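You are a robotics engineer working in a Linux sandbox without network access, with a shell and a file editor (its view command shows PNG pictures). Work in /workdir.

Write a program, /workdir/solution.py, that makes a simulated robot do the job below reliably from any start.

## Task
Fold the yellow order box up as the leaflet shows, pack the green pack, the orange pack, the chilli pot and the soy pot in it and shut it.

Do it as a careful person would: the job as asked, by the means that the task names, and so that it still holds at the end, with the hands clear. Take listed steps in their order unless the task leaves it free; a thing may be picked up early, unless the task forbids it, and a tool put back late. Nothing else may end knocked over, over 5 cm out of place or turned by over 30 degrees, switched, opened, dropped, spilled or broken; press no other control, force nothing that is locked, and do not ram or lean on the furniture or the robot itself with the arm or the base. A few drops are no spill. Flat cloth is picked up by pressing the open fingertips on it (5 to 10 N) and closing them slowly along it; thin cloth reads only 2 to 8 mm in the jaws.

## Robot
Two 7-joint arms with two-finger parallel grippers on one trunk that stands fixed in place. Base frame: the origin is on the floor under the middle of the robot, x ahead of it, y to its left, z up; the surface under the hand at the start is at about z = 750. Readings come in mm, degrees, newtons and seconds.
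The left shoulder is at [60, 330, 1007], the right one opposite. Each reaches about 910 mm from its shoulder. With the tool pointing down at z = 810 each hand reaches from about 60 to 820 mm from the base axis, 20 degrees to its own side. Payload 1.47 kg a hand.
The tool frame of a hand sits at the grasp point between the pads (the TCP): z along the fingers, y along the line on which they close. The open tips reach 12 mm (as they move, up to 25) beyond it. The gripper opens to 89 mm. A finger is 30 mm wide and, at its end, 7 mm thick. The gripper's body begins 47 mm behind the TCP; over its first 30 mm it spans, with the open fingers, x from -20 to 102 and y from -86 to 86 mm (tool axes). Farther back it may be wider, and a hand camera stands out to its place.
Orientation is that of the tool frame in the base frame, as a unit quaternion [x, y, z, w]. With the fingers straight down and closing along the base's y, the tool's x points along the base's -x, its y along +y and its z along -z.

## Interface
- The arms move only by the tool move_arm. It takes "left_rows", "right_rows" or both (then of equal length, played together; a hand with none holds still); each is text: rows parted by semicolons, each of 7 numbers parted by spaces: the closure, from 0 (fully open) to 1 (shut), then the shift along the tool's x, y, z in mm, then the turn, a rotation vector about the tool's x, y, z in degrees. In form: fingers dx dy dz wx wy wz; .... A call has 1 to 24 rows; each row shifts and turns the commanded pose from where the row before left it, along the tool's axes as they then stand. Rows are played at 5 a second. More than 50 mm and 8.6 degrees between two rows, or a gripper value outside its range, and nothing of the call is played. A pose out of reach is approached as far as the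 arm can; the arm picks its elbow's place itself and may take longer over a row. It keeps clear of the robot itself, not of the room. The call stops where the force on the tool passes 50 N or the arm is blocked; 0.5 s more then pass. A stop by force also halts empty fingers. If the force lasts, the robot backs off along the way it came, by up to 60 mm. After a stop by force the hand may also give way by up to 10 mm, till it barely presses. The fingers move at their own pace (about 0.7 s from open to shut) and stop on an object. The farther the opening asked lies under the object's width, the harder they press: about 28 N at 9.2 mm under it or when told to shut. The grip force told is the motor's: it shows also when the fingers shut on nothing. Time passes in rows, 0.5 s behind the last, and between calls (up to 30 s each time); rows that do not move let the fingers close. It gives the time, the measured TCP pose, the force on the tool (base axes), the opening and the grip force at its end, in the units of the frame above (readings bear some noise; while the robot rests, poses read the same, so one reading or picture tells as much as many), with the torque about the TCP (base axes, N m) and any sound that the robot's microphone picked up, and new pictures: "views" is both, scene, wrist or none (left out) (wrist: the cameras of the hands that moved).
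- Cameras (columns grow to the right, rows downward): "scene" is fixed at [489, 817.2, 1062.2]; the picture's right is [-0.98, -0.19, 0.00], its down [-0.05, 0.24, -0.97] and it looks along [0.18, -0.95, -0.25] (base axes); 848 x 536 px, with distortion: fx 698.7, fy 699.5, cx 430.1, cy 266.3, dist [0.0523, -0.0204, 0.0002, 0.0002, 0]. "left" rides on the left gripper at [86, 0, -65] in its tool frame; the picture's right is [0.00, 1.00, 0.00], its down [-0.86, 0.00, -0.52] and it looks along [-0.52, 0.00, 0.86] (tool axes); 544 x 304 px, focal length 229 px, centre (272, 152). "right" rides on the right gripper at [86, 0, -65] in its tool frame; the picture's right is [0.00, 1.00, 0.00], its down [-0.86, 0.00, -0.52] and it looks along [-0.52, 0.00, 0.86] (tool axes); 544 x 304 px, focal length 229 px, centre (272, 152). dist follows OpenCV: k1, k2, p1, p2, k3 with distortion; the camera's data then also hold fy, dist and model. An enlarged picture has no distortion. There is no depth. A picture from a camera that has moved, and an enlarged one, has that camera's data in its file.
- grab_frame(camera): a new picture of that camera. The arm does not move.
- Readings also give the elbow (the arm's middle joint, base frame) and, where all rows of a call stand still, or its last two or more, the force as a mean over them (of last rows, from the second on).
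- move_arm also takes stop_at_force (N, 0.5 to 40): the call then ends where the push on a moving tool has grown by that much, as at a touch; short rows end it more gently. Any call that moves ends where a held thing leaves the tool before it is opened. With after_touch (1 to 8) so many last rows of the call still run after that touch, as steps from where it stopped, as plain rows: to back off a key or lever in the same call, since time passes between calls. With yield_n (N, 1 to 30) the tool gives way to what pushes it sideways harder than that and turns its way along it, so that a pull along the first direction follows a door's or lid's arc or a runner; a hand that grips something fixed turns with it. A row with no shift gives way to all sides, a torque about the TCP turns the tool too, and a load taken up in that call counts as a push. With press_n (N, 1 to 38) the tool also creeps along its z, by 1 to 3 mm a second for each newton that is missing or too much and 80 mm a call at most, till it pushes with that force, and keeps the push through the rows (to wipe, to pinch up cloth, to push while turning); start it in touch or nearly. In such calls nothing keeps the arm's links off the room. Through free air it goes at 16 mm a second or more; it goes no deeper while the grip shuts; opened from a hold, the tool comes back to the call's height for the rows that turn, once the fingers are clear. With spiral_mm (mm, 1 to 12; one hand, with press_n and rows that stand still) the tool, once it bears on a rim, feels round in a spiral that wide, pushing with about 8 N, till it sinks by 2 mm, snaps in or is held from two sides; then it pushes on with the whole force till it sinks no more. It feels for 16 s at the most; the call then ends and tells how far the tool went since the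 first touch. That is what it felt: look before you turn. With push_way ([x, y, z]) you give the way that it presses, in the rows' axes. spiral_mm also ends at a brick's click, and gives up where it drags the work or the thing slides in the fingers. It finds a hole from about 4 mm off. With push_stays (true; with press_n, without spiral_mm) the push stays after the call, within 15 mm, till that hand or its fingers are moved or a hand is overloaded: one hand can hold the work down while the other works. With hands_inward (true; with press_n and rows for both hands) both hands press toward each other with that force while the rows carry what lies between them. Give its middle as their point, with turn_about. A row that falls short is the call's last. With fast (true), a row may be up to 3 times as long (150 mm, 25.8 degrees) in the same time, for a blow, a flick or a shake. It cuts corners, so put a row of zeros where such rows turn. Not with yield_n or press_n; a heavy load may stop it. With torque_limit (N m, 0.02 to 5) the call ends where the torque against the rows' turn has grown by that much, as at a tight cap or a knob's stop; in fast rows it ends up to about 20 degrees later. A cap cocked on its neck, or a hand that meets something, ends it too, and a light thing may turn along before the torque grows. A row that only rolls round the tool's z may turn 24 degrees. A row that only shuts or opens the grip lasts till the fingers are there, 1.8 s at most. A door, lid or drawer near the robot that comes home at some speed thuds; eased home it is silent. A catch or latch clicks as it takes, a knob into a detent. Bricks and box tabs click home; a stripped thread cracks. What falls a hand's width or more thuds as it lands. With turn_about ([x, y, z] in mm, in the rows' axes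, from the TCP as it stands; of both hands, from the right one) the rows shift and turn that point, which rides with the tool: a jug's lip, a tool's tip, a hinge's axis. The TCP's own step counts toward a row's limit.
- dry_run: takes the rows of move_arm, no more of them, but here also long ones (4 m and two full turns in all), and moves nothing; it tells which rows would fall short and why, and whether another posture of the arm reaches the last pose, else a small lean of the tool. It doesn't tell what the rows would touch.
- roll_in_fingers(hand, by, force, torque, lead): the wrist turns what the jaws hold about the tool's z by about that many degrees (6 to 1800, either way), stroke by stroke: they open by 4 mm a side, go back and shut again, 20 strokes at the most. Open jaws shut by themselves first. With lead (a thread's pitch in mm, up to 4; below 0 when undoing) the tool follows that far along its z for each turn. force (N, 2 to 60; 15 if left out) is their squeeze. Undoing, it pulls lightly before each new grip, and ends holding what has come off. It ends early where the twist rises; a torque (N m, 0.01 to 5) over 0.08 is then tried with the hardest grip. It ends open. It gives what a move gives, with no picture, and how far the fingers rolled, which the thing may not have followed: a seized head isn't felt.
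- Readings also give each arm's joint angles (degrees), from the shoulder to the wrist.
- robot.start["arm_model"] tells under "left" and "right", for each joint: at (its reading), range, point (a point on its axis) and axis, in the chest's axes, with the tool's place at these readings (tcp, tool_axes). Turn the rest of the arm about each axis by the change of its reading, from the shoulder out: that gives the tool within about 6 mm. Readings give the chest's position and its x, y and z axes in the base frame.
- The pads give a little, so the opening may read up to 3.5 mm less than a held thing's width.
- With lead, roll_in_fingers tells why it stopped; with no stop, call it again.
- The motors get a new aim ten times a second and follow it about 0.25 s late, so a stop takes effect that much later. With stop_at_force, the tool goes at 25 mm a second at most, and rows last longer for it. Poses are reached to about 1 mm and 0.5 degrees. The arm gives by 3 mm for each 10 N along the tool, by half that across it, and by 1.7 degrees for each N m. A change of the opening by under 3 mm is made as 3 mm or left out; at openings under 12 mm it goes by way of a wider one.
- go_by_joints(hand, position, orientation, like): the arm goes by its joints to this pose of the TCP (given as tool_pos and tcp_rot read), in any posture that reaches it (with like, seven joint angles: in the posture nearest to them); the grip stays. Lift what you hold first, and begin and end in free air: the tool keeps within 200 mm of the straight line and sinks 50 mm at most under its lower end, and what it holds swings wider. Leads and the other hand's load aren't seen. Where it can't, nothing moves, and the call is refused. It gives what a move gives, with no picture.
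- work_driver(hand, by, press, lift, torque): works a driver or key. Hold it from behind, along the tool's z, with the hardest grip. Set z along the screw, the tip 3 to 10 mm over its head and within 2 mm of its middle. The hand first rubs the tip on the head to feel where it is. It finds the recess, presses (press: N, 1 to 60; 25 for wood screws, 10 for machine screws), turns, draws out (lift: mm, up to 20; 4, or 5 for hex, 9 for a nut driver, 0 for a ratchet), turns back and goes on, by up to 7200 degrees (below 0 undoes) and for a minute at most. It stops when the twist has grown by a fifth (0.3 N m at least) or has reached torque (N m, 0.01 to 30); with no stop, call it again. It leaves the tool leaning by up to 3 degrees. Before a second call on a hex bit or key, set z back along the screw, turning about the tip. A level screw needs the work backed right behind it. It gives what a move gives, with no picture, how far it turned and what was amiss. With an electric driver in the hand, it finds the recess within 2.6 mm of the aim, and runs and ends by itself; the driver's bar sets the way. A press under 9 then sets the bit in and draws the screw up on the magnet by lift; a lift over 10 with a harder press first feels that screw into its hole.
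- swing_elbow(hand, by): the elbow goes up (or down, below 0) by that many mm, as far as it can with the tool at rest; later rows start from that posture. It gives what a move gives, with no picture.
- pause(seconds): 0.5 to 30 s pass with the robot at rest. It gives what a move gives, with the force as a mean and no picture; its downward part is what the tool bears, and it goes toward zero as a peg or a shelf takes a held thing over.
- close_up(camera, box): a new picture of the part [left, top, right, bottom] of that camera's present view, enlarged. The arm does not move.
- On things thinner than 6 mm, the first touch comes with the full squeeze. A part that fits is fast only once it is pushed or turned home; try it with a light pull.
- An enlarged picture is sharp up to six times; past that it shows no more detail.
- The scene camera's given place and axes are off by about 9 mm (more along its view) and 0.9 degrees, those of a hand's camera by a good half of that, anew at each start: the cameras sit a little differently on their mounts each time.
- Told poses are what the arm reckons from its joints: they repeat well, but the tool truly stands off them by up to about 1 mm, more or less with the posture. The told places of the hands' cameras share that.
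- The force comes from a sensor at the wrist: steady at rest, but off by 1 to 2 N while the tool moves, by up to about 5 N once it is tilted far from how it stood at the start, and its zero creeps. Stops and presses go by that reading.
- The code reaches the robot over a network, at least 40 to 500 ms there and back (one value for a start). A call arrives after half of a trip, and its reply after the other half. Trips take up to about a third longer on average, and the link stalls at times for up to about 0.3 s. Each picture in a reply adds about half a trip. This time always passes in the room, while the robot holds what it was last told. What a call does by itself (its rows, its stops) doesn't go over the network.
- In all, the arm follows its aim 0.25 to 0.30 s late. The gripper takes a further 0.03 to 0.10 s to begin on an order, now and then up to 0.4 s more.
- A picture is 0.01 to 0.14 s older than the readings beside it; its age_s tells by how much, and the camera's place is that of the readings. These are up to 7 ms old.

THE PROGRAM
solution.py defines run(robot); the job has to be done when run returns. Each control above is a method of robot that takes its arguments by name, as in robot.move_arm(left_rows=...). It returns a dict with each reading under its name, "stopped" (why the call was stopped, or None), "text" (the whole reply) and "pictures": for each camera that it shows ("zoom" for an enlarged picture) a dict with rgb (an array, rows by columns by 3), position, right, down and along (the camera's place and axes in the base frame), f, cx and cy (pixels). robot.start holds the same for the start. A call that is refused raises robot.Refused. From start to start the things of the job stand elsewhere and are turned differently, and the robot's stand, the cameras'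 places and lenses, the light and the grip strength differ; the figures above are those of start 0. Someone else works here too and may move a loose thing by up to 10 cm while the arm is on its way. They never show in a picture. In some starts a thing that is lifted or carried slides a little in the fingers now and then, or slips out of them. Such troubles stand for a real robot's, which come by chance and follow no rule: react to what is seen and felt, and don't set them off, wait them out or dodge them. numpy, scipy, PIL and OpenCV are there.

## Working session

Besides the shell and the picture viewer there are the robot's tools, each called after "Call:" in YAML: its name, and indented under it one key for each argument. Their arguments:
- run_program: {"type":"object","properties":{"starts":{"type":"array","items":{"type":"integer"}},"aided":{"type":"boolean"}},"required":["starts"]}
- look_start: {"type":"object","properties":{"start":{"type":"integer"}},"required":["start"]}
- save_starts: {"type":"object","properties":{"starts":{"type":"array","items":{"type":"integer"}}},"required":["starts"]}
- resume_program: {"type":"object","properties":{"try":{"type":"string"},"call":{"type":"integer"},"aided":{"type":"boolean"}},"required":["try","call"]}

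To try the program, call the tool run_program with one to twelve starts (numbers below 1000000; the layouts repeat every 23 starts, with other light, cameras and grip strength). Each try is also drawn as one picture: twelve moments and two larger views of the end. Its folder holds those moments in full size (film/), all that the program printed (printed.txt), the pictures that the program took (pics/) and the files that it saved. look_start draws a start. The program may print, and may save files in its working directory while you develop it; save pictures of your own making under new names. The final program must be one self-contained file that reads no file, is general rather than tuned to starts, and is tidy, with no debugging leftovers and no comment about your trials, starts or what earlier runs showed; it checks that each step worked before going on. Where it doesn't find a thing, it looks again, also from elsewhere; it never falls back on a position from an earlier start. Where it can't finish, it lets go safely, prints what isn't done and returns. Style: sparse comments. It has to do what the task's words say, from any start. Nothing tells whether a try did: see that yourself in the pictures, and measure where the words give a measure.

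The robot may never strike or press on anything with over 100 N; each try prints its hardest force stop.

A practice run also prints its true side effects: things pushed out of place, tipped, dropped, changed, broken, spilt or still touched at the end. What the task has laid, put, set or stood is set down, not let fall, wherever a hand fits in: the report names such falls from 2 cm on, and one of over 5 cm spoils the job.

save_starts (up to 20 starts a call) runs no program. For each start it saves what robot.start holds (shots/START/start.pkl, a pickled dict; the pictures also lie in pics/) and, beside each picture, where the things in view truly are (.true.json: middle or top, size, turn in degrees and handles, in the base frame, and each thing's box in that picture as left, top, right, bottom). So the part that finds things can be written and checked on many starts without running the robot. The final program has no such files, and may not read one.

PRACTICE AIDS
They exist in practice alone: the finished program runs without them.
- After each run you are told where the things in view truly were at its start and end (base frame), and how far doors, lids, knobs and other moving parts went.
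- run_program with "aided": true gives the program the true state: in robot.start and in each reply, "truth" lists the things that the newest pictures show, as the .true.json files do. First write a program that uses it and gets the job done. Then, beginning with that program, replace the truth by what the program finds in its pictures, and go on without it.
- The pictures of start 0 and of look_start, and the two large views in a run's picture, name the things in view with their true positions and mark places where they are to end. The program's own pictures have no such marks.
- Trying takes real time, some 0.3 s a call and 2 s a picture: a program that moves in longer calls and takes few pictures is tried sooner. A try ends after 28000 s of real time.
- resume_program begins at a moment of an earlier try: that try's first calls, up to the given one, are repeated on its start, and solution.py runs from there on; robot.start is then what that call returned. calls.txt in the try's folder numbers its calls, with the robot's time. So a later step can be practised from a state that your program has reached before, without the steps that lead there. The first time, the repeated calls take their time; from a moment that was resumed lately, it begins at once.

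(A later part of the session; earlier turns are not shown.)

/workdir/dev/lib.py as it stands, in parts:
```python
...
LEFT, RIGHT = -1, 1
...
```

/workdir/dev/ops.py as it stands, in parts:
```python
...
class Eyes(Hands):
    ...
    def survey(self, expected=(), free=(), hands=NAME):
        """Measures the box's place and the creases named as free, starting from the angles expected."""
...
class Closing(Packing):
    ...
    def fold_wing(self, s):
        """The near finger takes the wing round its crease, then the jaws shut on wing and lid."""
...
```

Call:
run_program:
  starts: [7,21,8,1,2,4,5,6]
  aided: true

```text
start 7: the program ran to its end; ended at 628 s after 249 calls; force stops 0; side effects: none; picture: runs/037_start7/film.png
truly, at the start (base frame, mm): yellow order box middle [404.0, 35.0, 751.0], turned -91.0 degrees; green pack middle [376.0, 365.0, 764.0], turned -74.0 degrees; yellow order box inside top [408.0, 35.0, 752.0], turned -91.0 degrees; orange pack middle [400.0, -248.0, 764.0], turned -84.0 degrees; chilli pot middle [490.0, 389.0, 764.0], turned -97.0 degrees; soy pot middle [499.0, -221.0, 764.0], turned -116.0 degrees; yellow order box right inner wall middle [401.0, -153.0, 751.0], turned to 0.0 degrees (shut 90.0, open 0.0); yellow order box right wall top middle [401.0, -123.0, 751.0], turned to 0.0 degrees (shut 90.0, open 0.0); yellow order box right outer wall middle [402.0, -92.0, 751.0], turned to -0.0 degrees (shut 90.0, open 0.0); yellow order box right back ear middle [487.0, -88.0, 751.0], turned to 0.0 degrees (shut 90.0, open 0.0); yellow order box right front ear middle [316.0, -85.0, 751.0], turned to -0.0 degrees (shut 90.0, open 0.0); yellow order box right lid wing middle [577.0, -79.0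, 751.0], turned to 0.0 degrees (shut 90.0, open 0.0); yellow order box back wall middle [491.0, 33.0, 751.0], turned to -0.0 degrees (shut 90.0, open 0.0); yellow order box left inner wall middle [407.0, 223.0, 751.0], turned to 0.0 degrees (shut 90.0, open 0.0); yellow order box left wall top middle [406.0, 193.0, 751.0], turned to 0.0 degrees (shut 90.0, open 0.0); yellow order box left outer wall middle [406.0, 162.0, 751.0], turned to -0.0 degrees (shut 90.0, open 0.0)
truly, at the end (base frame, mm): yellow order box middle [481.0, 63.0, 751.0], turned -88.0 degrees; green pack middle [375.0, 422.0, 764.0], turned -71.0 degrees; yellow order box inside top [485.0, 63.0, 752.0], turned -88.0 degrees; orange pack middle [402.0, -294.0, 764.0], turned -85.0 degrees; chilli pot middle [490.0, 389.0, 764.0], turned -97.0 degrees; soy pot middle [500.0, -287.0, 764.0], turned -117.0 degrees; yellow order box left front ear middle [426.0, 159.0, 788.0], turned to 83.4 degrees (shut 90.0, open 0.0); yellow order box front wall middle [407.0, 60.0, 775.0], turned to 57.0 degrees (shut 90.0, open 0.0); yellow order box right lid wing middle [539.0, -47.0, 867.0], turned to 0.1 degrees (shut 90.0, open 0.0); yellow order box left lid wing middle [530.0, 176.0, 867.0], turned to 0.0 degrees (shut 90.0, open 0.0); yellow order box left outer wall middle [476.0, 189.0, 751.0], turned to 0.1 degrees (shut 90.0, open 0.0); yellow order box left back ear middle [510.0, 165.0, 777.0], turned to 77.8 degrees (shut 90.0, open 0.0); yellow order box left wall top middle [475.0, 220.0, 751.0], turned to 0.2 degrees (shut 90.0, open 0.0); yellow order box lid middle [535.0, 65.0, 865.0], turned to 1.3 degrees (shut 90.0, open 0.0); yellow order box left inner wall middle [474.0, 251.0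, 751.0], turned to -0.0 degrees (shut 90.0, open 0.0); yellow order box right inner wall middle [488.0, -125.0, 751.0], turned to 0.3 degrees (shut 90.0, open 0.0)
truly, parts that move: yellow order box right inner wall turns from 90 (shut) to 0 (open) degrees: 0 at the start, -0.1 to 0.3 on the way, 0.3 at the end; yellow order box right wall top turns from 90 (shut) to 0 (open) degrees: 0 at the start, -0.3 to 0 on the way, -0.3 at the end; yellow order box right outer wall turns from 90 (shut) to 0 (open) degrees: -0 at the start, -0.1 to 0.5 on the way, 0 at the end; yellow order box right back ear turns from 90 (shut) to 0 (open) degrees: 0 at the start, -58.9 to 149.7 on the way, 77.7 at the end; yellow order box right front ear turns from 90 (shut) to 0 (open) degrees: -0 at the start, -0 to 159.7 on the way, 82.9 at the end; yellow order box right lid wing turns from 90 (shut) to 0 (open) degrees: 0 at the start, 0 to 0.1 on the way, 0.1 at the end; yellow order box back wall turns from 90 (shut) to 0 (open) degrees: -0 at the start, -0 to 162.3 on the way, 91.7 at the end; yellow order box left inner wall turns from 90 (shut) to 0 (open) degrees: 0 at the start, 0 to 0 on the way, -0 at the end
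Stopped: the right hand was stopped: stopped in row 3 (right hand): the arm was blocked; the commanded pose is now the measured one. Not done: rolling the side walls in; packing; folding the lid's flaps; shutting the lid; .

start 21: the program ran to its end; ended at 1024 s after 412 calls; force stops 0; side effects: none; picture: runs/037_start21/film.png
truly, at the start (base frame, mm): yellow order box middle [439.0, 115.0, 751.0], turned -92.0 degrees; green pack middle [419.0, 393.0, 764.0], turned -101.0 degrees; yellow order box inside top [443.0, 115.0, 752.0], turned -92.0 degrees; orange pack middle [437.0, -202.0, 764.0], turned -70.0 degrees; chilli pot middle [557.0, 396.0, 764.0], turned -79.0 degrees; soy pot middle [549.0, -250.0, 764.0], turned -69.0 degrees; yellow order box right inner wall middle [432.0, -73.0, 751.0], turned to 0.0 degrees (shut 90.0, open 0.0); yellow order box right wall top middle [433.0, -43.0, 751.0], turned to 0.0 degrees (shut 90.0, open 0.0); yellow order box right outer wall middle [434.0, -12.0, 751.0], turned to -0.0 degrees (shut 90.0, open 0.0); yellow order box right back ear middle [520.0, -9.0, 751.0], turned to 0.0 degrees (shut 90.0, open 0.0); yellow order box right front ear middle [349.0, -4.0, 751.0], turned to -0.0 degrees (shut 90.0, open 0.0); yellow order box right lid wing middle [610.0, -2.0, 751.0], turned to 0.0 degrees (shut 90.0, open 0.0); yellow order box back wall middle [526.0, 112.0, 751.0], turned to -0.0 degrees (shut 90.0, open 0.0); yellow order box front wall middle [352.0, 118.0, 751.0], turned to 0.0 degrees (shut 90.0, open 0.0); yellow order box lid middle [611.0, 110.0, 751.0], turned to -0.0 degrees (shut 90.0, open 0.0); yellow order box tuck flap middle [694.0, 107.0, 751.0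], turned to -0.0 degrees (shut 90.0, open 0.0)
truly, at the end (base frame, mm): yellow order box middle [569.0, 72.0, 751.0], turned -90.0 degrees; green pack middle [574.0, 121.0, 766.0], turned 91.0 degrees; yellow order box inside top [573.0, 72.0, 752.0], turned -90.0 degrees; orange pack middle [574.0, 25.0, 766.0], turned 90.0 degrees; chilli pot middle [600.0, 73.0, 766.0], turned 153.0 degrees; soy pot middle [558.0, 74.0, 766.0], turned 25.0 degrees; yellow order box right lid wing middle [608.0, -39.0, 864.0], turned to 0.1 degrees (shut 90.0, open 0.0); yellow order box left lid wing middle [588.0, 157.0, 857.0], turned to 103.4 degrees (shut 90.0, open 0.0); yellow order box tuck flap middle [564.0, 72.0, 916.0], turned to 70.8 degrees (shut 90.0, open 0.0); yellow order box left wall top middle [568.0, 168.0, 808.0], turned to 95.6 degrees (shut 90.0, open 0.0); yellow order box right wall top middle [569.0, -24.0, 808.0], turned to 86.5 degrees (shut 90.0, open 0.0); yellow order box left front ear middle [536.0, 168.0, 778.0], turned to 89.5 degrees (shut 90.0, open 0.0); yellow order box left outer wall middle [568.0, 171.0, 780.0], turned to 89.6 degrees (shut 90.0, open 0.0); yellow order box left inner wall middle [569.0, 166.0, 780.0], turned to 83.7 degrees (shut 90.0, open 0.0); yellow order box right front ear middle [537.0, -24.0, 778.0], turned to 89.5 degrees (shut 90.0, open 0.0); yellow order box right outer wall middle [569.0, -26.0, 780.0], turned to 89.5 degrees (shut 90.0, open 0.0)
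truly, parts that move: yellow order box right inner wall turns from 90 (shut) to 0 (open) degrees: 0 at the start, -0.3 to 109.5 on the way, 92.8 at the end; yellow order box right wall top turns from 90 (shut) to 0 (open) degrees: 0 at the start, -0.4 to 88 on the way, 86.5 at the end; yellow order box right outer wall turns from 90 (shut) to 0 (open) degrees: -0 at the start, -0.1 to 90.5 on the way, 89.5 at the end; yellow order box right back ear turns from 90 (shut) to 0 (open) degrees: 0 at the start, -52.4 to 148 on the way, 89.5 at the end; yellow order box right front ear turns from 90 (shut) to 0 (open) degrees: -0 at the start, -0.1 to 158.7 on the way, 89.5 at the end; yellow order box right lid wing turns from 90 (shut) to 0 (open) degrees: 0 at the start, 0 to 0.1 on the way, 0.1 at the end; yellow order box back wall turns from 90 (shut) to 0 (open) degrees: -0 at the start, -0 to 160.6 on the way, 89.5 at the end; yellow order box front wall turns from 90 (shut) to 0 (open) degrees: 0 at the start, 0 to 136.3 on the way, 89.5 at the end
Interrupted: the right hand was stopped: stopped in row 3 (right hand): the arm was blocked (forearm on something outside); the commanded pose is now the measured one
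Interrupted: the left wing is not between the jaws
Stopped: the lid's flaps do not stay folded. Not done: folding the lid's flaps; shutting the lid; .

start 8: the program ran to its end; ended at 564 s after 237 calls; force stops 0; side effects: none; picture: runs/037_start8/film.png
truly, at the start (base frame, mm): yellow order box middle [388.0, 69.0, 751.0], turned -88.0 degrees; green pack middle [367.0, 392.0, 764.0], turned -78.0 degrees; yellow order box inside top [392.0, 69.0, 752.0], turned -88.0 degrees; orange pack middle [420.0, -227.0, 764.0], turned -80.0 degrees; chilli pot middle [528.0, 388.0, 764.0], turned -76.0 degrees; soy pot middle [509.0, -259.0, 764.0], turned -109.0 degrees; yellow order box right wall top middle [394.0, -89.0, 751.0], turned to 0.0 degrees (shut 90.0, open 0.0); yellow order box right inner wall middle [396.0, -119.0, 751.0], turned to 0.0 degrees (shut 90.0, open 0.0); yellow order box right outer wall middle [393.0, -58.0, 751.0], turned to -0.0 degrees (shut 90.0, open 0.0); yellow order box left inner wall middle [380.0, 257.0, 751.0], turned to 0.0 degrees (shut 90.0, open 0.0); yellow order box right front ear middle [307.0, -56.0, 751.0], turned to -0.0 degrees (shut 90.0, open 0.0); yellow order box left wall top middle [381.0, 226.0, 751.0], turned to 0.0 degrees (shut 90.0, open 0.0); yellow order box right back ear middle [478.0, -49.0, 751.0], turned to 0.0 degrees (shut 90.0, open 0.0); yellow order box left outer wall middle [382.0, 196.0, 751.0], turned to -0.0 degrees (shut 90.0, open 0.0); yellow order box left back ear middle [468.0, 194.0, 751.0], turned to 0.0 degrees (shut 90.0, open 0.0); yellow order box left front ear middle [297.0, 187.0, 751.0], turned to -0.0 degrees (shut 90.0, open 0.0)
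truly, at the end (base frame, mm): yellow order box middle [479.0, 59.0, 751.0], turned -88.0 degrees; green pack middle [367.0, 418.0, 764.0], turned -78.0 degrees; yellow order box inside top [483.0, 59.0, 752.0], turned -88.0 degrees; orange pack middle [421.0, -304.0, 764.0], turned -80.0 degrees; chilli pot middle [528.0, 414.0, 764.0], turned -75.0 degrees; soy pot middle [509.0, -285.0, 764.0], turned -108.0 degrees; yellow order box left front ear middle [424.0, 157.0, 788.0], turned to 81.4 degrees (shut 90.0, open 0.0); yellow order box right lid wing middle [535.0, -51.0, 867.0], turned to 0.1 degrees (shut 90.0, open 0.0); yellow order box front wall middle [405.0, 57.0, 775.0], turned to 56.9 degrees (shut 90.0, open 0.0); yellow order box left lid wing middle [529.0, 172.0, 867.0], turned to 0.0 degrees (shut 90.0, open 0.0); yellow order box left outer wall middle [475.0, 186.0, 751.0], turned to 0.0 degrees (shut 90.0, open 0.0); yellow order box left back ear middle [509.0, 162.0, 777.0], turned to 76.7 degrees (shut 90.0, open 0.0); yellow order box right inner wall middle [484.0, -129.0, 751.0], turned to 0.3 degrees (shut 90.0, open 0.0); yellow order box left wall top middle [475.0, 217.0, 751.0], turned to -0.0 degrees (shut 90.0, open 0.0); yellow order box right back ear middle [514.0, -42.0, 777.0], turned to 76.4 degrees (shut 90.0, open 0.0); yellow order box lid middle [532.0, 61.0, 865.0], turned to 1.4 degrees (shut 90.0, open 0.0)
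truly, parts that move: yellow order box right wall top turns from 90 (shut) to 0 (open) degrees: 0 at the start, -0.3 to 0.1 on the way, -0.3 at the end; yellow order box right inner wall turns from 90 (shut) to 0 (open) degrees: 0 at the start, -0.2 to 0.3 on the way, 0.3 at the end; yellow order box right outer wall turns from 90 (shut) to 0 (open) degrees: -0 at the start, -0.1 to 0.5 on the way, 0 at the end; yellow order box left inner wall turns from 90 (shut) to 0 (open) degrees: 0 at the start, 0 to 0 on the way, -0 at the end; yellow order box right front ear turns from 90 (shut) to 0 (open) degrees: -0 at the start, -0 to 157.8 on the way, 81.7 at the end; yellow order box left wall top turns from 90 (shut) to 0 (open) degrees: 0 at the start, 0 to 0 on the way, -0 at the end; yellow order box right back ear turns from 90 (shut) to 0 (open) degrees: 0 at the start, -75 to 148.9 on the way, 76.4 at the end; yellow order box left outer wall turns from 90 (shut) to 0 (open) degrees: -0 at the start, -0 to 0.5 on the way, 0 at the end
Stopped: the right hand was stopped: stopped in row 4 (right hand): the arm was blocked (forearm on something outside); the commanded pose is now the measured one. Not done: rolling the side walls in; packing; folding the lid's flaps; shutting the lid; .

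start 1: the program ran to its end; ended at 1025 s after 413 calls; force stops 0; side effects: none; picture: runs/037_start1/film.png
truly, at the start (base frame, mm): yellow order box middle [465.0, -111.0, 751.0], turned -67.0 degrees; green pack middle [431.0, 215.0, 764.0], turned -92.0 degrees; yellow order box inside top [469.0, -109.0, 752.0], turned -67.0 degrees; orange pack middle [447.0, -406.0, 764.0], turned -82.0 degrees; chilli pot middle [585.0, 243.0, 764.0], turned -112.0 degrees; soy pot middle [563.0, -361.0, 764.0], turned -86.0 degrees; yellow order box right inner wall middle [539.0, -284.0, 751.0], turned to 0.0 degrees (shut 90.0, open 0.0); yellow order box right wall top middle [527.0, -256.0, 751.0], turned to 0.0 degrees (shut 90.0, open 0.0); yellow order box right outer wall middle [515.0, -228.0, 751.0], turned to -0.0 degrees (shut 90.0, open 0.0); yellow order box right front ear middle [434.0, -256.0, 751.0], turned to -0.0 degrees (shut 90.0, open 0.0); yellow order box left inner wall middle [391.0, 62.0, 751.0], turned to 0.0 degrees (shut 90.0, open 0.0); yellow order box left wall top middle [403.0, 34.0, 751.0], turned to 0.0 degrees (shut 90.0, open 0.0); yellow order box right back ear middle [591.0, -189.0, 751.0], turned to 0.0 degrees (shut 90.0, open 0.0); yellow order box left outer wall middle [415.0, 6.0, 751.0], turned to -0.0 degrees (shut 90.0, open 0.0); yellow order box left back ear middle [496.0, 35.0, 751.0], turned to 0.0 degrees (shut 90.0, open 0.0); yellow order box left front ear middle [339.0, -32.0, 751.0], turned to -0.0 degrees (shut 90.0, open 0.0)
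truly, at the end (base frame, mm): yellow order box right wall top middle [464.0, -113.0, 808.0], turned to 89.4 degrees (shut 90.0, open 0.0); yellow order box left wall top middle [456.0, 79.0, 808.0], turned to 89.5 degrees (shut 90.0, open 0.0); yellow order box right outer wall middle [464.0, -116.0, 780.0], turned to 89.5 degrees (shut 90.0, open 0.0); yellow order box right lid wing middle [463.0, -105.0, 785.0], turned to 95.8 degrees (shut 90.0, open 0.0); yellow order box left outer wall middle [456.0, 81.0, 780.0], turned to 89.5 degrees (shut 90.0, open 0.0); yellow order box right inner wall middle [464.0, -111.0, 780.0], turned to 90.5 degrees (shut 90.0, open 0.0); yellow order box left lid wing middle [456.0, 68.0, 785.0], turned to 103.1 degrees (shut 90.0, open 0.0); yellow order box left inner wall middle [456.0, 76.0, 780.0], turned to 90.3 degrees (shut 90.0, open 0.0); yellow order box lid middle [461.0, -17.0, 806.0], turned to 91.5 degrees (shut 90.0, open 0.0); yellow order box back wall middle [518.0, -15.0, 780.0], turned to 90.6 degrees (shut 90.0, open 0.0); yellow order box front wall middle [402.0, -20.0, 779.0], turned to 89.7 degrees (shut 90.0, open 0.0); yellow order box tuck flap middle [404.0, -20.0, 778.0], turned to 88.0 degrees (shut 90.0, open 0.0); box leaflet middle [885.0, -78.0, 883.0], turned -95.0 degrees
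truly, parts that move: yellow order box right inner wall turns from 90 (shut) to 0 (open) degrees: 0 at the start, -0.1 to 92.2 on the way, 90.5 at the end; yellow order box right wall top turns from 90 (shut) to 0 (open) degrees: 0 at the start, -0.3 to 101.3 on the way, 89.4 at the end; yellow order box right outer wall turns from 90 (shut) to 0 (open) degrees: -0 at the start, -0.1 to 90.4 on the way, 89.5 at the end; yellow order box right front ear turns from 90 (shut) to 0 (open) degrees: -0 at the start, -0 to 160.1 on the way, 89.5 at the end; yellow order box left inner wall turns from 90 (shut) to 0 (open) degrees: 0 at the start, 0 to 90.8 on the way, 90.3 at the end; yellow order box left wall top turns from 90 (shut) to 0 (open) degrees: 0 at the start, 0 to 103.3 on the way, 89.5 at the end; yellow order box right back ear turns from 90 (shut) to 0 (open) degrees: 0 at the start, -63.4 to 150.3 on the way, 89.5 at the end; yellow order box left outer wall turns from 90 (shut) to 0 (open) degrees: -0 at the start, -0 to 90.4 on the way, 89.5 at the end
The box is folded, packed and shut.

start 2: the program ran to its end; ended at 1080 s after 434 calls; force stops 0; side effects: none; picture: runs/037_start2/film.png
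truly, at the start (base frame, mm): yellow order box middle [578.0, 7.0, 751.0], turned -72.0 degrees; green pack middle [574.0, 370.0, 764.0], turned -93.0 degrees; yellow order box inside top [581.0, 9.0, 752.0], turned -72.0 degrees; orange pack middle [572.0, -253.0, 764.0], turned -82.0 degrees; chilli pot middle [687.0, 326.0, 764.0], turned -64.0 degrees; soy pot middle [707.0, -308.0, 764.0], turned -113.0 degrees; yellow order box right front ear middle [535.0, -135.0, 751.0], turned to -0.0 degrees (shut 90.0, open 0.0); yellow order box front wall middle [495.0, -20.0, 751.0], turned to 0.0 degrees (shut 90.0, open 0.0); yellow order box right outer wall middle [617.0, -113.0, 751.0], turned to -0.0 degrees (shut 90.0, open 0.0); yellow order box right wall top middle [627.0, -142.0, 751.0], turned to 0.0 degrees (shut 90.0, open 0.0); yellow order box right inner wall middle [637.0, -171.0, 751.0], turned to 0.0 degrees (shut 90.0, open 0.0); yellow order box left inner wall middle [518.0, 186.0, 751.0], turned to 0.0 degrees (shut 90.0, open 0.0); yellow order box left front ear middle [458.0, 96.0, 751.0], turned to -0.0 degrees (shut 90.0, open 0.0); yellow order box left wall top middle [528.0, 157.0, 751.0], turned to 0.0 degrees (shut 90.0, open 0.0); yellow order box left outer wall middle [538.0, 128.0, 751.0], turned to -0.0 degrees (shut 90.0, open 0.0); yellow order box right back ear middle [697.0, -81.0, 751.0], turned to 0.0 degrees (shut 90.0, open 0.0)
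truly, at the end (base frame, mm): yellow order box left wall top middle [586.0, 131.0, 808.0], turned to 89.9 degrees (shut 90.0, open 0.0); yellow order box right wall top middle [580.0, -61.0, 808.0], turned to 87.3 degrees (shut 90.0, open 0.0); yellow order box left outer wall middle [586.0, 134.0, 780.0], turned to 89.5 degrees (shut 90.0, open 0.0); yellow order box right outer wall middle [580.0, -63.0, 780.0], turned to 89.5 degrees (shut 90.0, open 0.0); yellow order box left lid wing middle [585.0, 120.0, 785.0], turned to 103.2 degrees (shut 90.0, open 0.0); yellow order box right lid wing middle [579.0, -50.0, 785.0], turned to 101.5 degrees (shut 90.0, open 0.0); yellow order box left inner wall middle [586.0, 129.0, 780.0], turned to 89.4 degrees (shut 90.0, open 0.0); yellow order box right inner wall middle [580.0, -58.0, 780.0], turned to 91.9 degrees (shut 90.0, open 0.0); yellow order box lid middle [583.0, 35.0, 806.0], turned to 91.1 degrees (shut 90.0, open 0.0); yellow order box front wall middle [524.0, 37.0, 779.0], turned to 89.3 degrees (shut 90.0, open 0.0); yellow order box back wall middle [641.0, 33.0, 780.0], turned to 91.0 degrees (shut 90.0, open 0.0)
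truly, parts that move: yellow order box right front ear turns from 90 (shut) to 0 (open) degrees: -0 at the start, -0.1 to 158.7 on the way, 89.5 at the end; yellow order box front wall turns from 90 (shut) to 0 (open) degrees: 0 at the start, 0 to 135.4 on the way, 89.3 at the end; yellow order box right outer wall turns from 90 (shut) to 0 (open) degrees: -0 at the start, -0.1 to 90.4 on the way, 89.5 at the end; yellow order box right wall top turns from 90 (shut) to 0 (open) degrees: 0 at the start, -0.3 to 88.8 on the way, 87.3 at the end; yellow order box right inner wall turns from 90 (shut) to 0 (open) degrees: 0 at the start, -0.3 to 115.5 on the way, 91.9 at the end; yellow order box left inner wall turns from 90 (shut) to 0 (open) degrees: 0 at the start, 0 to 90.6 on the way, 89.4 at the end; yellow order box left front ear turns from 90 (shut) to 0 (open) degrees: -0 at the start, -0.1 to 157.6 on the way, 89.5 at the end; yellow order box left wall top turns from 90 (shut) to 0 (open) degrees: 0 at the start, 0 to 103.4 on the way, 89.9 at the end
Interrupted: the left wing is not between the jaws
The box is folded, packed and shut.

start 4: the program ran to its end; ended at 1226 s after 462 calls; force stops 0; side effects: none; picture: runs/037_start4/film.png
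truly, at the start (base frame, mm): yellow order box middle [535.0, -71.0, 751.0], turned -137.0 degrees; green pack middle [503.0, 264.0, 764.0], turned -73.0 degrees; yellow order box inside top [538.0, -74.0, 752.0], turned -137.0 degrees; orange pack middle [490.0, -355.0, 764.0], turned -95.0 degrees; chilli pot middle [602.0, 249.0, 764.0], turned -114.0 degrees; soy pot middle [634.0, -379.0, 764.0], turned -113.0 degrees; yellow order box front wall middle [475.0, -8.0, 751.0], turned to 0.0 degrees (shut 90.0, open 0.0); yellow order box left front ear middle [565.0, 75.0, 751.0], turned to -0.0 degrees (shut 90.0, open 0.0); yellow order box right inner wall middle [398.0, -200.0, 751.0], turned to 0.0 degrees (shut 90.0, open 0.0); yellow order box right wall top middle [420.0, -179.0, 751.0], turned to 0.0 degrees (shut 90.0, open 0.0); yellow order box right outer wall middle [443.0, -158.0, 751.0], turned to -0.0 degrees (shut 90.0, open 0.0); yellow order box right back ear middle [505.0, -216.0, 751.0], turned to 0.0 degrees (shut 90.0, open 0.0); yellow order box right front ear middle [388.0, -92.0, 751.0], turned to -0.0 degrees (shut 90.0, open 0.0); yellow order box left outer wall middle [627.0, 16.0, 751.0], turned to -0.0 degrees (shut 90.0, open 0.0); yellow order box left wall top middle [650.0, 37.0, 751.0], turned to 0.0 degrees (shut 90.0, open 0.0); yellow order box right lid wing middle [574.0, -274.0, 751.0], turned to 0.0 degrees (shut 90.0, open 0.0)
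truly, at the end (base frame, mm): yellow order box left wall top middle [552.0, 98.0, 808.0], turned to 93.6 degrees (shut 90.0, open 0.0); yellow order box right wall top middle [528.0, -93.0, 808.0], turned to 92.3 degrees (shut 90.0, open 0.0); yellow order box left lid wing middle [550.0, 87.0, 785.0], turned to 103.2 degrees (shut 90.0, open 0.0); yellow order box left outer wall middle [552.0, 101.0, 780.0], turned to 89.5 degrees (shut 90.0, open 0.0); yellow order box left inner wall middle [552.0, 95.0, 780.0], turned to 85.7 degrees (shut 90.0, open 0.0); yellow order box right outer wall middle [528.0, -95.0, 780.0], turned to 89.5 degrees (shut 90.0, open 0.0); yellow order box right lid wing middle [528.0, -84.0, 785.0], turned to 96.2 degrees (shut 90.0, open 0.0); yellow order box right inner wall middle [529.0, -90.0, 780.0], turned to 86.9 degrees (shut 90.0, open 0.0); yellow order box lid middle [541.0, 3.0, 806.0], turned to 91.3 degrees (shut 90.0, open 0.0); yellow order box front wall middle [482.0, 10.0, 779.0], turned to 89.6 degrees (shut 90.0, open 0.0); yellow order box tuck flap middle [484.0, 10.0, 778.0], turned to 88.2 degrees (shut 90.0, open 0.0); yellow order box back wall middle [598.0, -4.0, 780.0], turned to 90.7 degrees (shut 90.0, open 0.0); box leaflet middle [940.0, -61.0, 883.0], turned -78.0 degrees
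truly, parts that move: yellow order box front wall turns from 90 (shut) to 0 (open) degrees: 0 at the start, 0 to 134.9 on the way, 89.6 at the end; yellow order box left front ear turns from 90 (shut) to 0 (open) degrees: -0 at the start, -0 to 159.8 on the way, 89.5 at the end; yellow order box right inner wall turns from 90 (shut) to 0 (open) degrees: 0 at the start, -0.1 to 104.7 on the way, 86.9 at the end; yellow order box right wall top turns from 90 (shut) to 0 (open) degrees: 0 at the start, -0.3 to 99.8 on the way, 92.3 at the end; yellow order box right outer wall turns from 90 (shut) to 0 (open) degrees: -0 at the start, -0 to 90.4 on the way, 89.5 at the end; yellow order box right back ear turns from 90 (shut) to 0 (open) degrees: 0 at the start, -61.3 to 151.3 on the way, 89.5 at the end; yellow order box right front ear turns from 90 (shut) to 0 (open) degrees: -0 at the start, -0 to 159.3 on the way, 89.5 at the end; yellow order box left outer wall turns from 90 (shut) to 0 (open) degrees: -0 at the start, -0 to 90.4 on the way, 89.5 at the end
Interrupted: the left wing is not between the jaws
Interrupted: the right arm fell short by 16 mm
The box is folded, packed and shut.

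start 5: the program ran to its end; ended at 1084 s after 399 calls; force stops 0; side effects: none; picture: runs/037_start5/film.png
truly, at the start (base frame, mm): yellow order box middle [489.0, -76.0, 751.0], turned -63.0 degrees; green pack middle [425.0, 264.0, 764.0], turned -89.0 degrees; yellow order box inside top [493.0, -75.0, 752.0], turned -63.0 degrees; orange pack middle [443.0, -301.0, 764.0], turned -115.0 degrees; chilli pot middle [545.0, 316.0, 764.0], turned -77.0 degrees; soy pot middle [591.0, -357.0, 764.0], turned -58.0 degrees; yellow order box left inner wall middle [404.0, 91.0, 751.0], turned to 0.0 degrees (shut 90.0, open 0.0); yellow order box left wall top middle [418.0, 64.0, 751.0], turned to 0.0 degrees (shut 90.0, open 0.0); yellow order box left back ear middle [510.0, 71.0, 751.0], turned to 0.0 degrees (shut 90.0, open 0.0); yellow order box left outer wall middle [432.0, 37.0, 751.0], turned to -0.0 degrees (shut 90.0, open 0.0); yellow order box right front ear middle [468.0, -224.0, 751.0], turned to -0.0 degrees (shut 90.0, open 0.0); yellow order box front wall middle [412.0, -116.0, 751.0], turned to 0.0 degrees (shut 90.0, open 0.0); yellow order box left lid wing middle [595.0, 102.0, 751.0], turned to 0.0 degrees (shut 90.0, open 0.0); yellow order box left front ear middle [358.0, -7.0, 751.0], turned to -0.0 degrees (shut 90.0, open 0.0); yellow order box right outer wall middle [547.0, -190.0, 751.0], turned to -0.0 degrees (shut 90.0, open 0.0); yellow order box right wall top middle [561.0, -217.0, 751.0], turned to 0.0 degrees (shut 90.0, open 0.0)
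truly, at the end (base frame, mm): yellow order box right wall top middle [477.0, -111.0, 808.0], turned to 94.7 degrees (shut 90.0, open 0.0); yellow order box left wall top middle [465.0, 81.0, 808.0], turned to 95.0 degrees (shut 90.0, open 0.0); yellow order box right outer wall middle [477.0, -113.0, 780.0], turned to 89.6 degrees (shut 90.0, open 0.0); yellow order box right lid wing middle [475.0, -100.0, 785.0], turned to 102.8 degrees (shut 90.0, open 0.0); yellow order box right inner wall middle [477.0, -108.0, 780.0], turned to 84.6 degrees (shut 90.0, open 0.0); yellow order box left outer wall middle [465.0, 84.0, 780.0], turned to 89.6 degrees (shut 90.0, open 0.0); yellow order box left lid wing middle [465.0, 70.0, 785.0], turned to 103.2 degrees (shut 90.0, open 0.0); yellow order box left inner wall middle [465.0, 79.0, 780.0], turned to 84.2 degrees (shut 90.0, open 0.0); yellow order box lid middle [471.0, -15.0, 806.0], turned to 91.3 degrees (shut 90.0, open 0.0); yellow order box back wall middle [529.0, -11.0, 780.0], turned to 90.8 degrees (shut 90.0, open 0.0); yellow order box front wall middle [412.0, -18.0, 779.0], turned to 89.3 degrees (shut 90.0, open 0.0); yellow order box tuck flap middle [414.0, -18.0, 778.0], turned to 88.3 degrees (shut 90.0, open 0.0)
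truly, parts that move: yellow order box left inner wall turns from 90 (shut) to 0 (open) degrees: 0 at the start, 0 to 102.5 on the way, 84.2 at the end; yellow order box left wall top turns from 90 (shut) to 0 (open) degrees: 0 at the start, 0 to 101.8 on the way, 95 at the end; yellow order box left back ear turns from 90 (shut) to 0 (open) degrees: 0 at the start, -48.9 to 147.1 on the way, 89.5 at the end; yellow order box left outer wall turns from 90 (shut) to 0 (open) degrees: -0 at the start, -0 to 90.4 on the way, 89.6 at the end; yellow order box right front ear turns from 90 (shut) to 0 (open) degrees: -0 at the start, -0.1 to 160.2 on the way, 89.5 at the end; yellow order box front wall turns from 90 (shut) to 0 (open) degrees: 0 at the start, 0 to 136.7 on the way, 89.3 at the end; yellow order box left lid wing turns from 90 (shut) to 0 (open) degrees: 0 at the start, 0 to 172 on the way, 103.2 at the end; yellow order box left front ear turns from 90 (shut) to 0 (open) degrees: -0 at the start, -0.1 to 159.8 on the way, 89.5 at the end
The box is folded, packed and shut.

start 6: the program ran to its end; ended at 1174 s after 442 calls; force stops 0; side effects: none; picture: runs/037_start6/film.png
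truly, at the start (base frame, mm): yellow order box middle [521.0, -105.0, 751.0], turned -37.0 degrees; green pack middle [476.0, 271.0, 764.0], turned -88.0 degrees; yellow order box inside top [523.0, -102.0, 752.0], turned -37.0 degrees; orange pack middle [504.0, -332.0, 764.0], turned -81.0 degrees; chilli pot middle [626.0, 304.0, 764.0], turned -85.0 degrees; soy pot middle [627.0, -317.0, 764.0], turned -81.0 degrees; yellow order box front wall middle [468.0, -174.0, 751.0], turned to 0.0 degrees (shut 90.0, open 0.0); yellow order box right front ear middle [565.0, -247.0, 751.0], turned to -0.0 degrees (shut 90.0, open 0.0); yellow order box left front ear middle [372.0, -99.0, 751.0], turned to -0.0 degrees (shut 90.0, open 0.0); yellow order box right outer wall middle [621.0, -183.0, 751.0], turned to -0.0 degrees (shut 90.0, open 0.0); yellow order box left back ear middle [476.0, 37.0, 751.0], turned to 0.0 degrees (shut 90.0, open 0.0); yellow order box left lid wing middle [539.0, 101.0, 751.0], turned to 0.0 degrees (shut 90.0, open 0.0); yellow order box right wall top middle [646.0, -201.0, 751.0], turned to 0.0 degrees (shut 90.0, open 0.0); yellow order box left outer wall middle [420.0, -28.0, 751.0], turned to -0.0 degrees (shut 90.0, open 0.0); yellow order box left inner wall middle [371.0, 9.0, 751.0], turned to -0.0 degrees (shut 90.0, open 0.0); yellow order box left wall top middle [395.0, -9.0, 751.0], turned to -0.0 degrees (shut 90.0, open 0.0)
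truly, at the end (base frame, mm): yellow order box left wall top middle [481.0, 83.0, 808.0], turned to 95.3 degrees (shut 90.0, open 0.0); yellow order box right wall top middle [479.0, -110.0, 808.0], turned to 90.1 degrees (shut 90.0, open 0.0); yellow order box left outer wall middle [481.0, 85.0, 780.0], turned to 89.6 degrees (shut 90.0, open 0.0); yellow order box right outer wall middle [479.0, -112.0, 780.0], turned to 89.6 degrees (shut 90.0, open 0.0); yellow order box right lid wing middle [478.0, -101.0, 785.0], turned to 96.6 degrees (shut 90.0, open 0.0); yellow order box left lid wing middle [480.0, 72.0, 785.0], turned to 103.2 degrees (shut 90.0, open 0.0); yellow order box right inner wall middle [479.0, -107.0, 780.0], turned to 89.9 degrees (shut 90.0, open 0.0); yellow order box left inner wall middle [481.0, 80.0, 780.0], turned to 84.0 degrees (shut 90.0, open 0.0); yellow order box lid middle [480.0, -13.0, 806.0], turned to 91.0 degrees (shut 90.0, open 0.0); yellow order box back wall middle [538.0, -14.0, 780.0], turned to 91.0 degrees (shut 90.0, open 0.0); yellow order box front wall middle [421.0, -13.0, 779.0], turned to 89.3 degrees (shut 90.0, open 0.0); yellow order box tuck flap middle [423.0, -13.0, 778.0], turned to 88.5 degrees (shut 90.0, open 0.0)
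truly, parts that move: yellow order box front wall turns from 90 (shut) to 0 (open) degrees: 0 at the start, 0 to 135.1 on the way, 89.3 at the end; yellow order box right front ear turns from 90 (shut) to 0 (open) degrees: -0 at the start, -0 to 158.8 on the way, 89.5 at the end; yellow order box left front ear turns from 90 (shut) to 0 (open) degrees: -0 at the start, -0 to 160 on the way, 89.5 at the end; yellow order box right outer wall turns from 90 (shut) to 0 (open) degrees: -0 at the start, -0.1 to 90.4 on the way, 89.6 at the end; yellow order box left back ear turns from 90 (shut) to 0 (open) degrees: 0 at the start, -72 to 150.2 on the way, 89.5 at the end; yellow order box left lid wing turns from 90 (shut) to 0 (open) degrees: 0 at the start, 0 to 172 on the way, 103.2 at the end; yellow order box right wall top turns from 90 (shut) to 0 (open) degrees: 0 at the start, -0.3 to 98.4 on the way, 90.1 at the end; yellow order box left outer wall turns from 90 (shut) to 0 (open) degrees: -0 at the start, -0 to 90.4 on the way, 89.6 at the end
The box is folded, packed and shut.
```

```bash
cd /workdir; ./S 037
```

```text
== 037_start1 413 DONE:   t 1024
   d d bent 164/['164'] ears[82,82,76,76] lat20 lat20
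== 037_start2 434 DONE:   t 1080
   d d bent 162/['161'] ears[80,82,84,82] lat21 lat20
   128 lifted  J 88,-46,9,-15 10,-10,53,35 Ry -301 z 1178 1161 t 343
   187 SURVEY q 0.85 at [532.  36.] -89 front 59/68 back 92/93 lid 102/0 Lbe -27/-28 Rbe -28/-28: Rbe=-28 Lbe=-28 back=93 | box [0 0 1] 0
   222 SURVEY q 0.70 at [532.  36.] -89 front 58/56 back 59/78 lid 27/0 Lfe 74/80 Rfe 77/81 Lbe 94/75 Rbe 94/74: Rfe=81 | box [0 1 1] 0
   411 INTERRUPTED the left wing is not between the jaws:  | box [-2 45  1] 0 lF[ 1 -3 -3]
== 037_start21 412 end:   t 1023
   d d bent 162/['161'] ears[82,82,76,76] lat21 lat21
   STOP 382 stopped in row 3 (right hand): the arm was blocked (forearm on somethi
   383 INTERRUPTED the right hand  J 12,66,61,46 53,25,76,90 Ry -432 z 1275 1204 t 950
   383 INTERRUPTED the right hand was stopped: stopped in row 3 (right hand): the arm was blocked (forearm on something outside); the commanded pose is n
   STOP 387 stopped in row 5 (right hand): the arm was blocked (forearm on somethi
   393 SURVEY q 0.97 at [494.  66  J 2,0,67,83 42,0,68,99 Ry -432 z 1275 1204 t 970
   403 INTERRUPTED the left wing is not between the jaws:  | box [ 4 75  1] -7
   FAILED Failed("the lid's flaps do not stay folded")
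== 037_start4 462 DONE:   t 1225
   d d d bent 163/['163'] ears[84,84,78,78] lat22 lat21
   416 INTERRUPTED the left wing is not between the jaws:  | box [ 0 46  0] -5
   435 INTERRUPTED the right arm fell short by 16 mm: tuck=114 | box [-13  -4   0] 0 rF[ 3 -3 22]
== 037_start5 399 DONE:   t 1082
   d d bent 162/['159'] ears[84,84,76,78] lat21 lat21
   262 SURVEY q 0.83 at [470. -12.] -87 lid 0/1 tuck -18/1 Louter 90/90 Router 89/90: back=89 | box [ 1 -1  0] -0
== 037_start6 442 DONE:   t 1172
   d d d d d bent 165/['165'] ears[84,84,78,78] lat20 lat21
== 037_start7 STOP 249 stopped in row 5 (right hand): the arm was blocked; the commanded pose d pose
   d d bent 163/['162'] ears[86,82,80,78]
   243 gripped  J 9,139,30,-28 49,9,70,1 Ry -435 z 1297 1148 t 619
   STOP 244 stopped in row 3 (right hand): the arm was blocked; the commanded pose
   FAILED Failed('the right hand was stopped: stopped in row 3 (right hand): the arm was blocked; the commanded pose is now the measured one')
   245 end  J 9,139,30,-28 50,10,70,2 Ry -435 z 1297 1159 t 620
   STOP 249 stopped in row 5 (right hand): the arm was blocked; the commanded pose
== 037_start8 STOP 237 stopped in row 4 (right hand): the arm was blocked (forearm on somethi omethi
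   d bent 165/['166'] ears[82,82,76,76]
   STOP 232 stopped in row 4 (right hand): the arm was blocked (forearm on somethi
   FAILED Failed('the right hand was stopped: stopped in row 4 (right hand): the arm was blocked (forearm on something outside); the commanded pose is no
   233 end  J 1,138,31,-28 49,11,69,0 Ry -435 z 1297 1150 t 558
   STOP 237 stopped in row 4 (right hand): the arm was blocked (forearm on somethi
```

```bash
cd /workdir
cat dev/kin.py; ./L 037_start7 230 250 | grep -v '##'; ./L 037_start21 360 412 | grep -v '##'; ./L 037_start2 392 420 | grep -v '##';  ./L 037_start4 400 445 | grep -v '##'
```

```text
import numpy as np
from scipy.spatial.transform import Rotation as Rot
# xArm7-like chain, modified DH
AL=np.radians([0,-90,90,90,90,90,-90]); A=[0,0,0,52.5,77.5,0,76]; D=[267,0,293,0,342.5,0,97]
LO=np.array([-175,-116,-175,-3,-175,-95,-175.]); HI=np.array([175,118,175,181,175,178,175.])
SG={'right':np.ones(7),'left':np.array([-1,1,-1,1,-1,1,-1.])}
TOOL=150.
def fk(h,q,all=False):
    q=np.radians(q)*SG[h]; q[3]=np.pi-q[3]
    T=np.eye(4); T[:3,3]=[60,330 if h=='left' else -330,740]; Ts=[]
    for i in range(7):
        ca,sa,c,s=np.cos(AL[i]),np.sin(AL[i]),np.cos(q[i]),np.sin(q[i])
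        T=T@np.array([[c,-s,0,A[i]],[s*ca,c*ca,-sa,-sa*D[i]],[s*sa,c*sa,ca,ca*D[i]],[0,0,0,1]]); Ts.append(T)
    p=T[:3,3]+T[:3,2]*TOOL
    return (p,T[:3,:3],Ts) if all else (p,T[:3,:3])
def jac(h,q):
    p,R,Ts=fk(h,q,True); s=SG[h].copy(); s[3]*=-1
    J=np.zeros((6,7))
    for i,T in enumerate(Ts):
        a=T[:3,2]*s[i]; J[:3,i]=np.cross(a,p-T[:3,3])/1000; J[3:,i]=a
    return p,R,J
def track(h,q,p,R,w=np.ones(7),it=8):
    q=np.array(q,float)
    for _ in range(it):
        p0,R0,J=jac(h,q); e=np.r_[(p-p0)/1000,Rot.from_matrix(R@R0.T).as_rotvec()]
        Jw=J*w; q+=np.degrees(w*(Jw.T@np.linalg.solve(Jw@Jw.T+1e-6*np.eye(6),e)))
    return q
234 SURVEY q 0.87 at [479.  62.] -88 front 59/58 back 77/78 lid 0/-1 Lfe 82/83 Rfe 77/83 Lbe 79/78 Rbe 71/78: Rfe=83 | box [0 0 0] -0 | J 7,0,68,83 42,0,68,99 -321 z 1273
235 ears [86, 82, 80, 78] | box [0 0 0] -0 | J 7,0,68,83 42,0,68,99 -310 z 1304 1300 t 595
243 gripped: back=92 front=57 lid=1 | box [0 2 0] -0 | J 9,139,30,-28 49,9,70,1 -435 z 1297 1148 t 619
STOP 244 stopped in row 3 (right hand): the arm was blocked; the commanded pose
FAILED Failed('the right hand was stopped: stopped in row 3 (right hand): the arm was blocked; the commanded pose is now the measured one') 
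245 end | box [-1  2  0] -0 | J 9,139,30,-28 50,10,70,2 -435 z 1297 1159 t 620
STOP 249 stopped in row 5 (right hand): the arm was blocked; the commanded pose
366 SURVEY q 0.84 at [470.  65.] -88 lid 0/1 tuck 0/0 | box [ 0 -2  1] -1 | J 9,1,68,82 45,1,68,98 -307 z 1304 1227 t 893
366 spot green pack 0.79 at [474. 112.] e [ 1. -2.] 1 tilt 0 z 766
366 spot orange pack 0.83 at [475.  16.] e [ 1. -3.] 1 tilt 0 z 766
366 spot chilli pot 0.81 at [500.  64.] e [ 1. -3.]  tilt 0 z 766
366 spot soy pot 0.82 at [453.  64.] e [ 0. -2.]  tilt 0 z 766
375 wing pinched 7.2 24.0: Lwing=172 | box [0 0 1] -1 lF[ 0 -4  1] rF[ 0  3 -1] | J 12,66,61,46 59,-35,74,-31 -324 z 1211 1206 t 928
STOP 382 stopped in row 3 (right hand): the arm was blocked (forearm on somethi
383 INTERRUPTED the right hand was stopped: stopped in row 3 (right hand): the arm was blocked (forearm on something outside); the commanded pose is now the measured one:
STOP 387 stopped in row 5 (right hand): the arm was blocked (forearm on somethi
393 SURVEY q 0.97 at [494.  66.] -83 lid 8/10 tuck 59/60 Lwing 92/104 Rwing 0/0: lid=10 tuck=60 Lwing=104 | box [ 1 -2  1] -0 | J 2,0,67,83 42,0,68,99 -432 z 1275 1204 t 
402 wing pinched 0.0 18.9: lid=20 tuck=83 Lwing=119 | box [ 4 75  1] -7 | J 5,71,59,47 57,-37,78,-39 -319 z 1219 1188 t 1003
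403 INTERRUPTED the left wing is not between the jaws | box [ 4 75  1] -7 | J 5,71,59,47 57,-37,78,-39 -279 z 1277 1191 t 1003
411 SURVEY q 0.93 at [570.  72.] -89 lid 19/20 tuck 79/71 Lwing 26/103 Rwing 131/0: tuck=71 Lwing=103 | box [ 0 -1  1] -1 | J 9,0,67,82 0,0,68,98 -311 z 1277 1191 t 1023
FAILED Failed("the lid's flaps do not stay folded") 
412 end | box [ 0 -1  1] -1 | J 9,0,67,82 0,0,68,98 -303 z 1302 1296 t 1023
401 SURVEY q 0.98 at [541.  33.] -90 lid 7/9 tuck 70/70 Lwing 2/104 Rwing 0/102: Lwing=104 lid=9 Rwing=102 | box [0 0 1] 0 | J 0,0,69,85 3,0,70,94 -348 z 1248 1238 t 995
410 wing pinched 0.0 22.5: front=90 Lwing=125 lid=-4 tuck=62 | box [-2 45  1] 0 lF[ 1 -3 -3] | J 13,62,60,54 21,-13,73,-49 -300 z 1140 1208 t 1026
411 INTERRUPTED the left wing is not between the jaws | box [-2 45  1] 0 lF[ 1 -3 -3] | J 13,62,60,54 21,-13,73,-49 -244 z 1240 1209 t 1026
418 SURVEY q 0.98 at [587.  35.] -91 lid 0/2 tuck 58/56 Lwing 92/104 Rwing 103/102: Lwing=104 lid=2 tuck=56 | box [ 0 -1  1] -0 | J 6,0,69,86 -1,0,70,92 -298 z 1240 1209 
406 SURVEY q 0.92 at [488. -21.] -92 lid 7/9 tuck 70/71 Lwing 1/104 Rwing 166/96: Rwing=96 lid=9 Lwing=104 | box [ 1 -1  0] -0 | J 8,0,68,93 9,0,68,89 -344 z 1263 1269 t 
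415 wing pinched 0.0 17.4: lid=-5 tuck=64 | box [ 0 46  0] -5 | J 16,67,55,51 21,-8,63,-52 -319 z 1191 1264 t 1117
416 INTERRUPTED the left wing is not between the jaws | box [ 0 46  0] -5 | J 16,67,55,51 21,-8,63,-52 -279 z 1258 1264 t 1117
424 SURVEY q 0.88 at [535. -22.] -97 lid -3/-2 tuck 60/61 Lwing 85/104 Rwing 89/96: lid=-2 tuck=61 | box [ 0 -1  0] 0 | J 14,0,69,94 7,0,68,88 -319 z 1258 1264 t 1137
429 tuck in: back=91 lid=55 tuck=114 | box [-1 -1  0] 0 rF[ 0 -2  2] | J 14,0,69,94 22,-9,52,-42 -319 z 1300 1252 t 1153
431 lid 89: lid=69 tuck=112 | box [ -2 -19   0] 0 rF[-1  5 11] | J 14,0,69,94 22,-11,46,-40 -277 z 1300 1264 t 1157
435 INTERRUPTED the right arm fell short by 16 mm: tuck=114 | box [-13  -4   0] 0 rF[ 3 -3 22] | J 14,0,69,94 22,-11,49,-38 -279 z 1300 1264 t 1165
444 SURVEY q 0.83 at [536.  -7.] -97 lid 41/42: lid=42 tuck=71 | box [ 1 -1  0] -0 | J 4,-1,70,92 4,0,70,87 -314 z 1289 1263 t 1184
```

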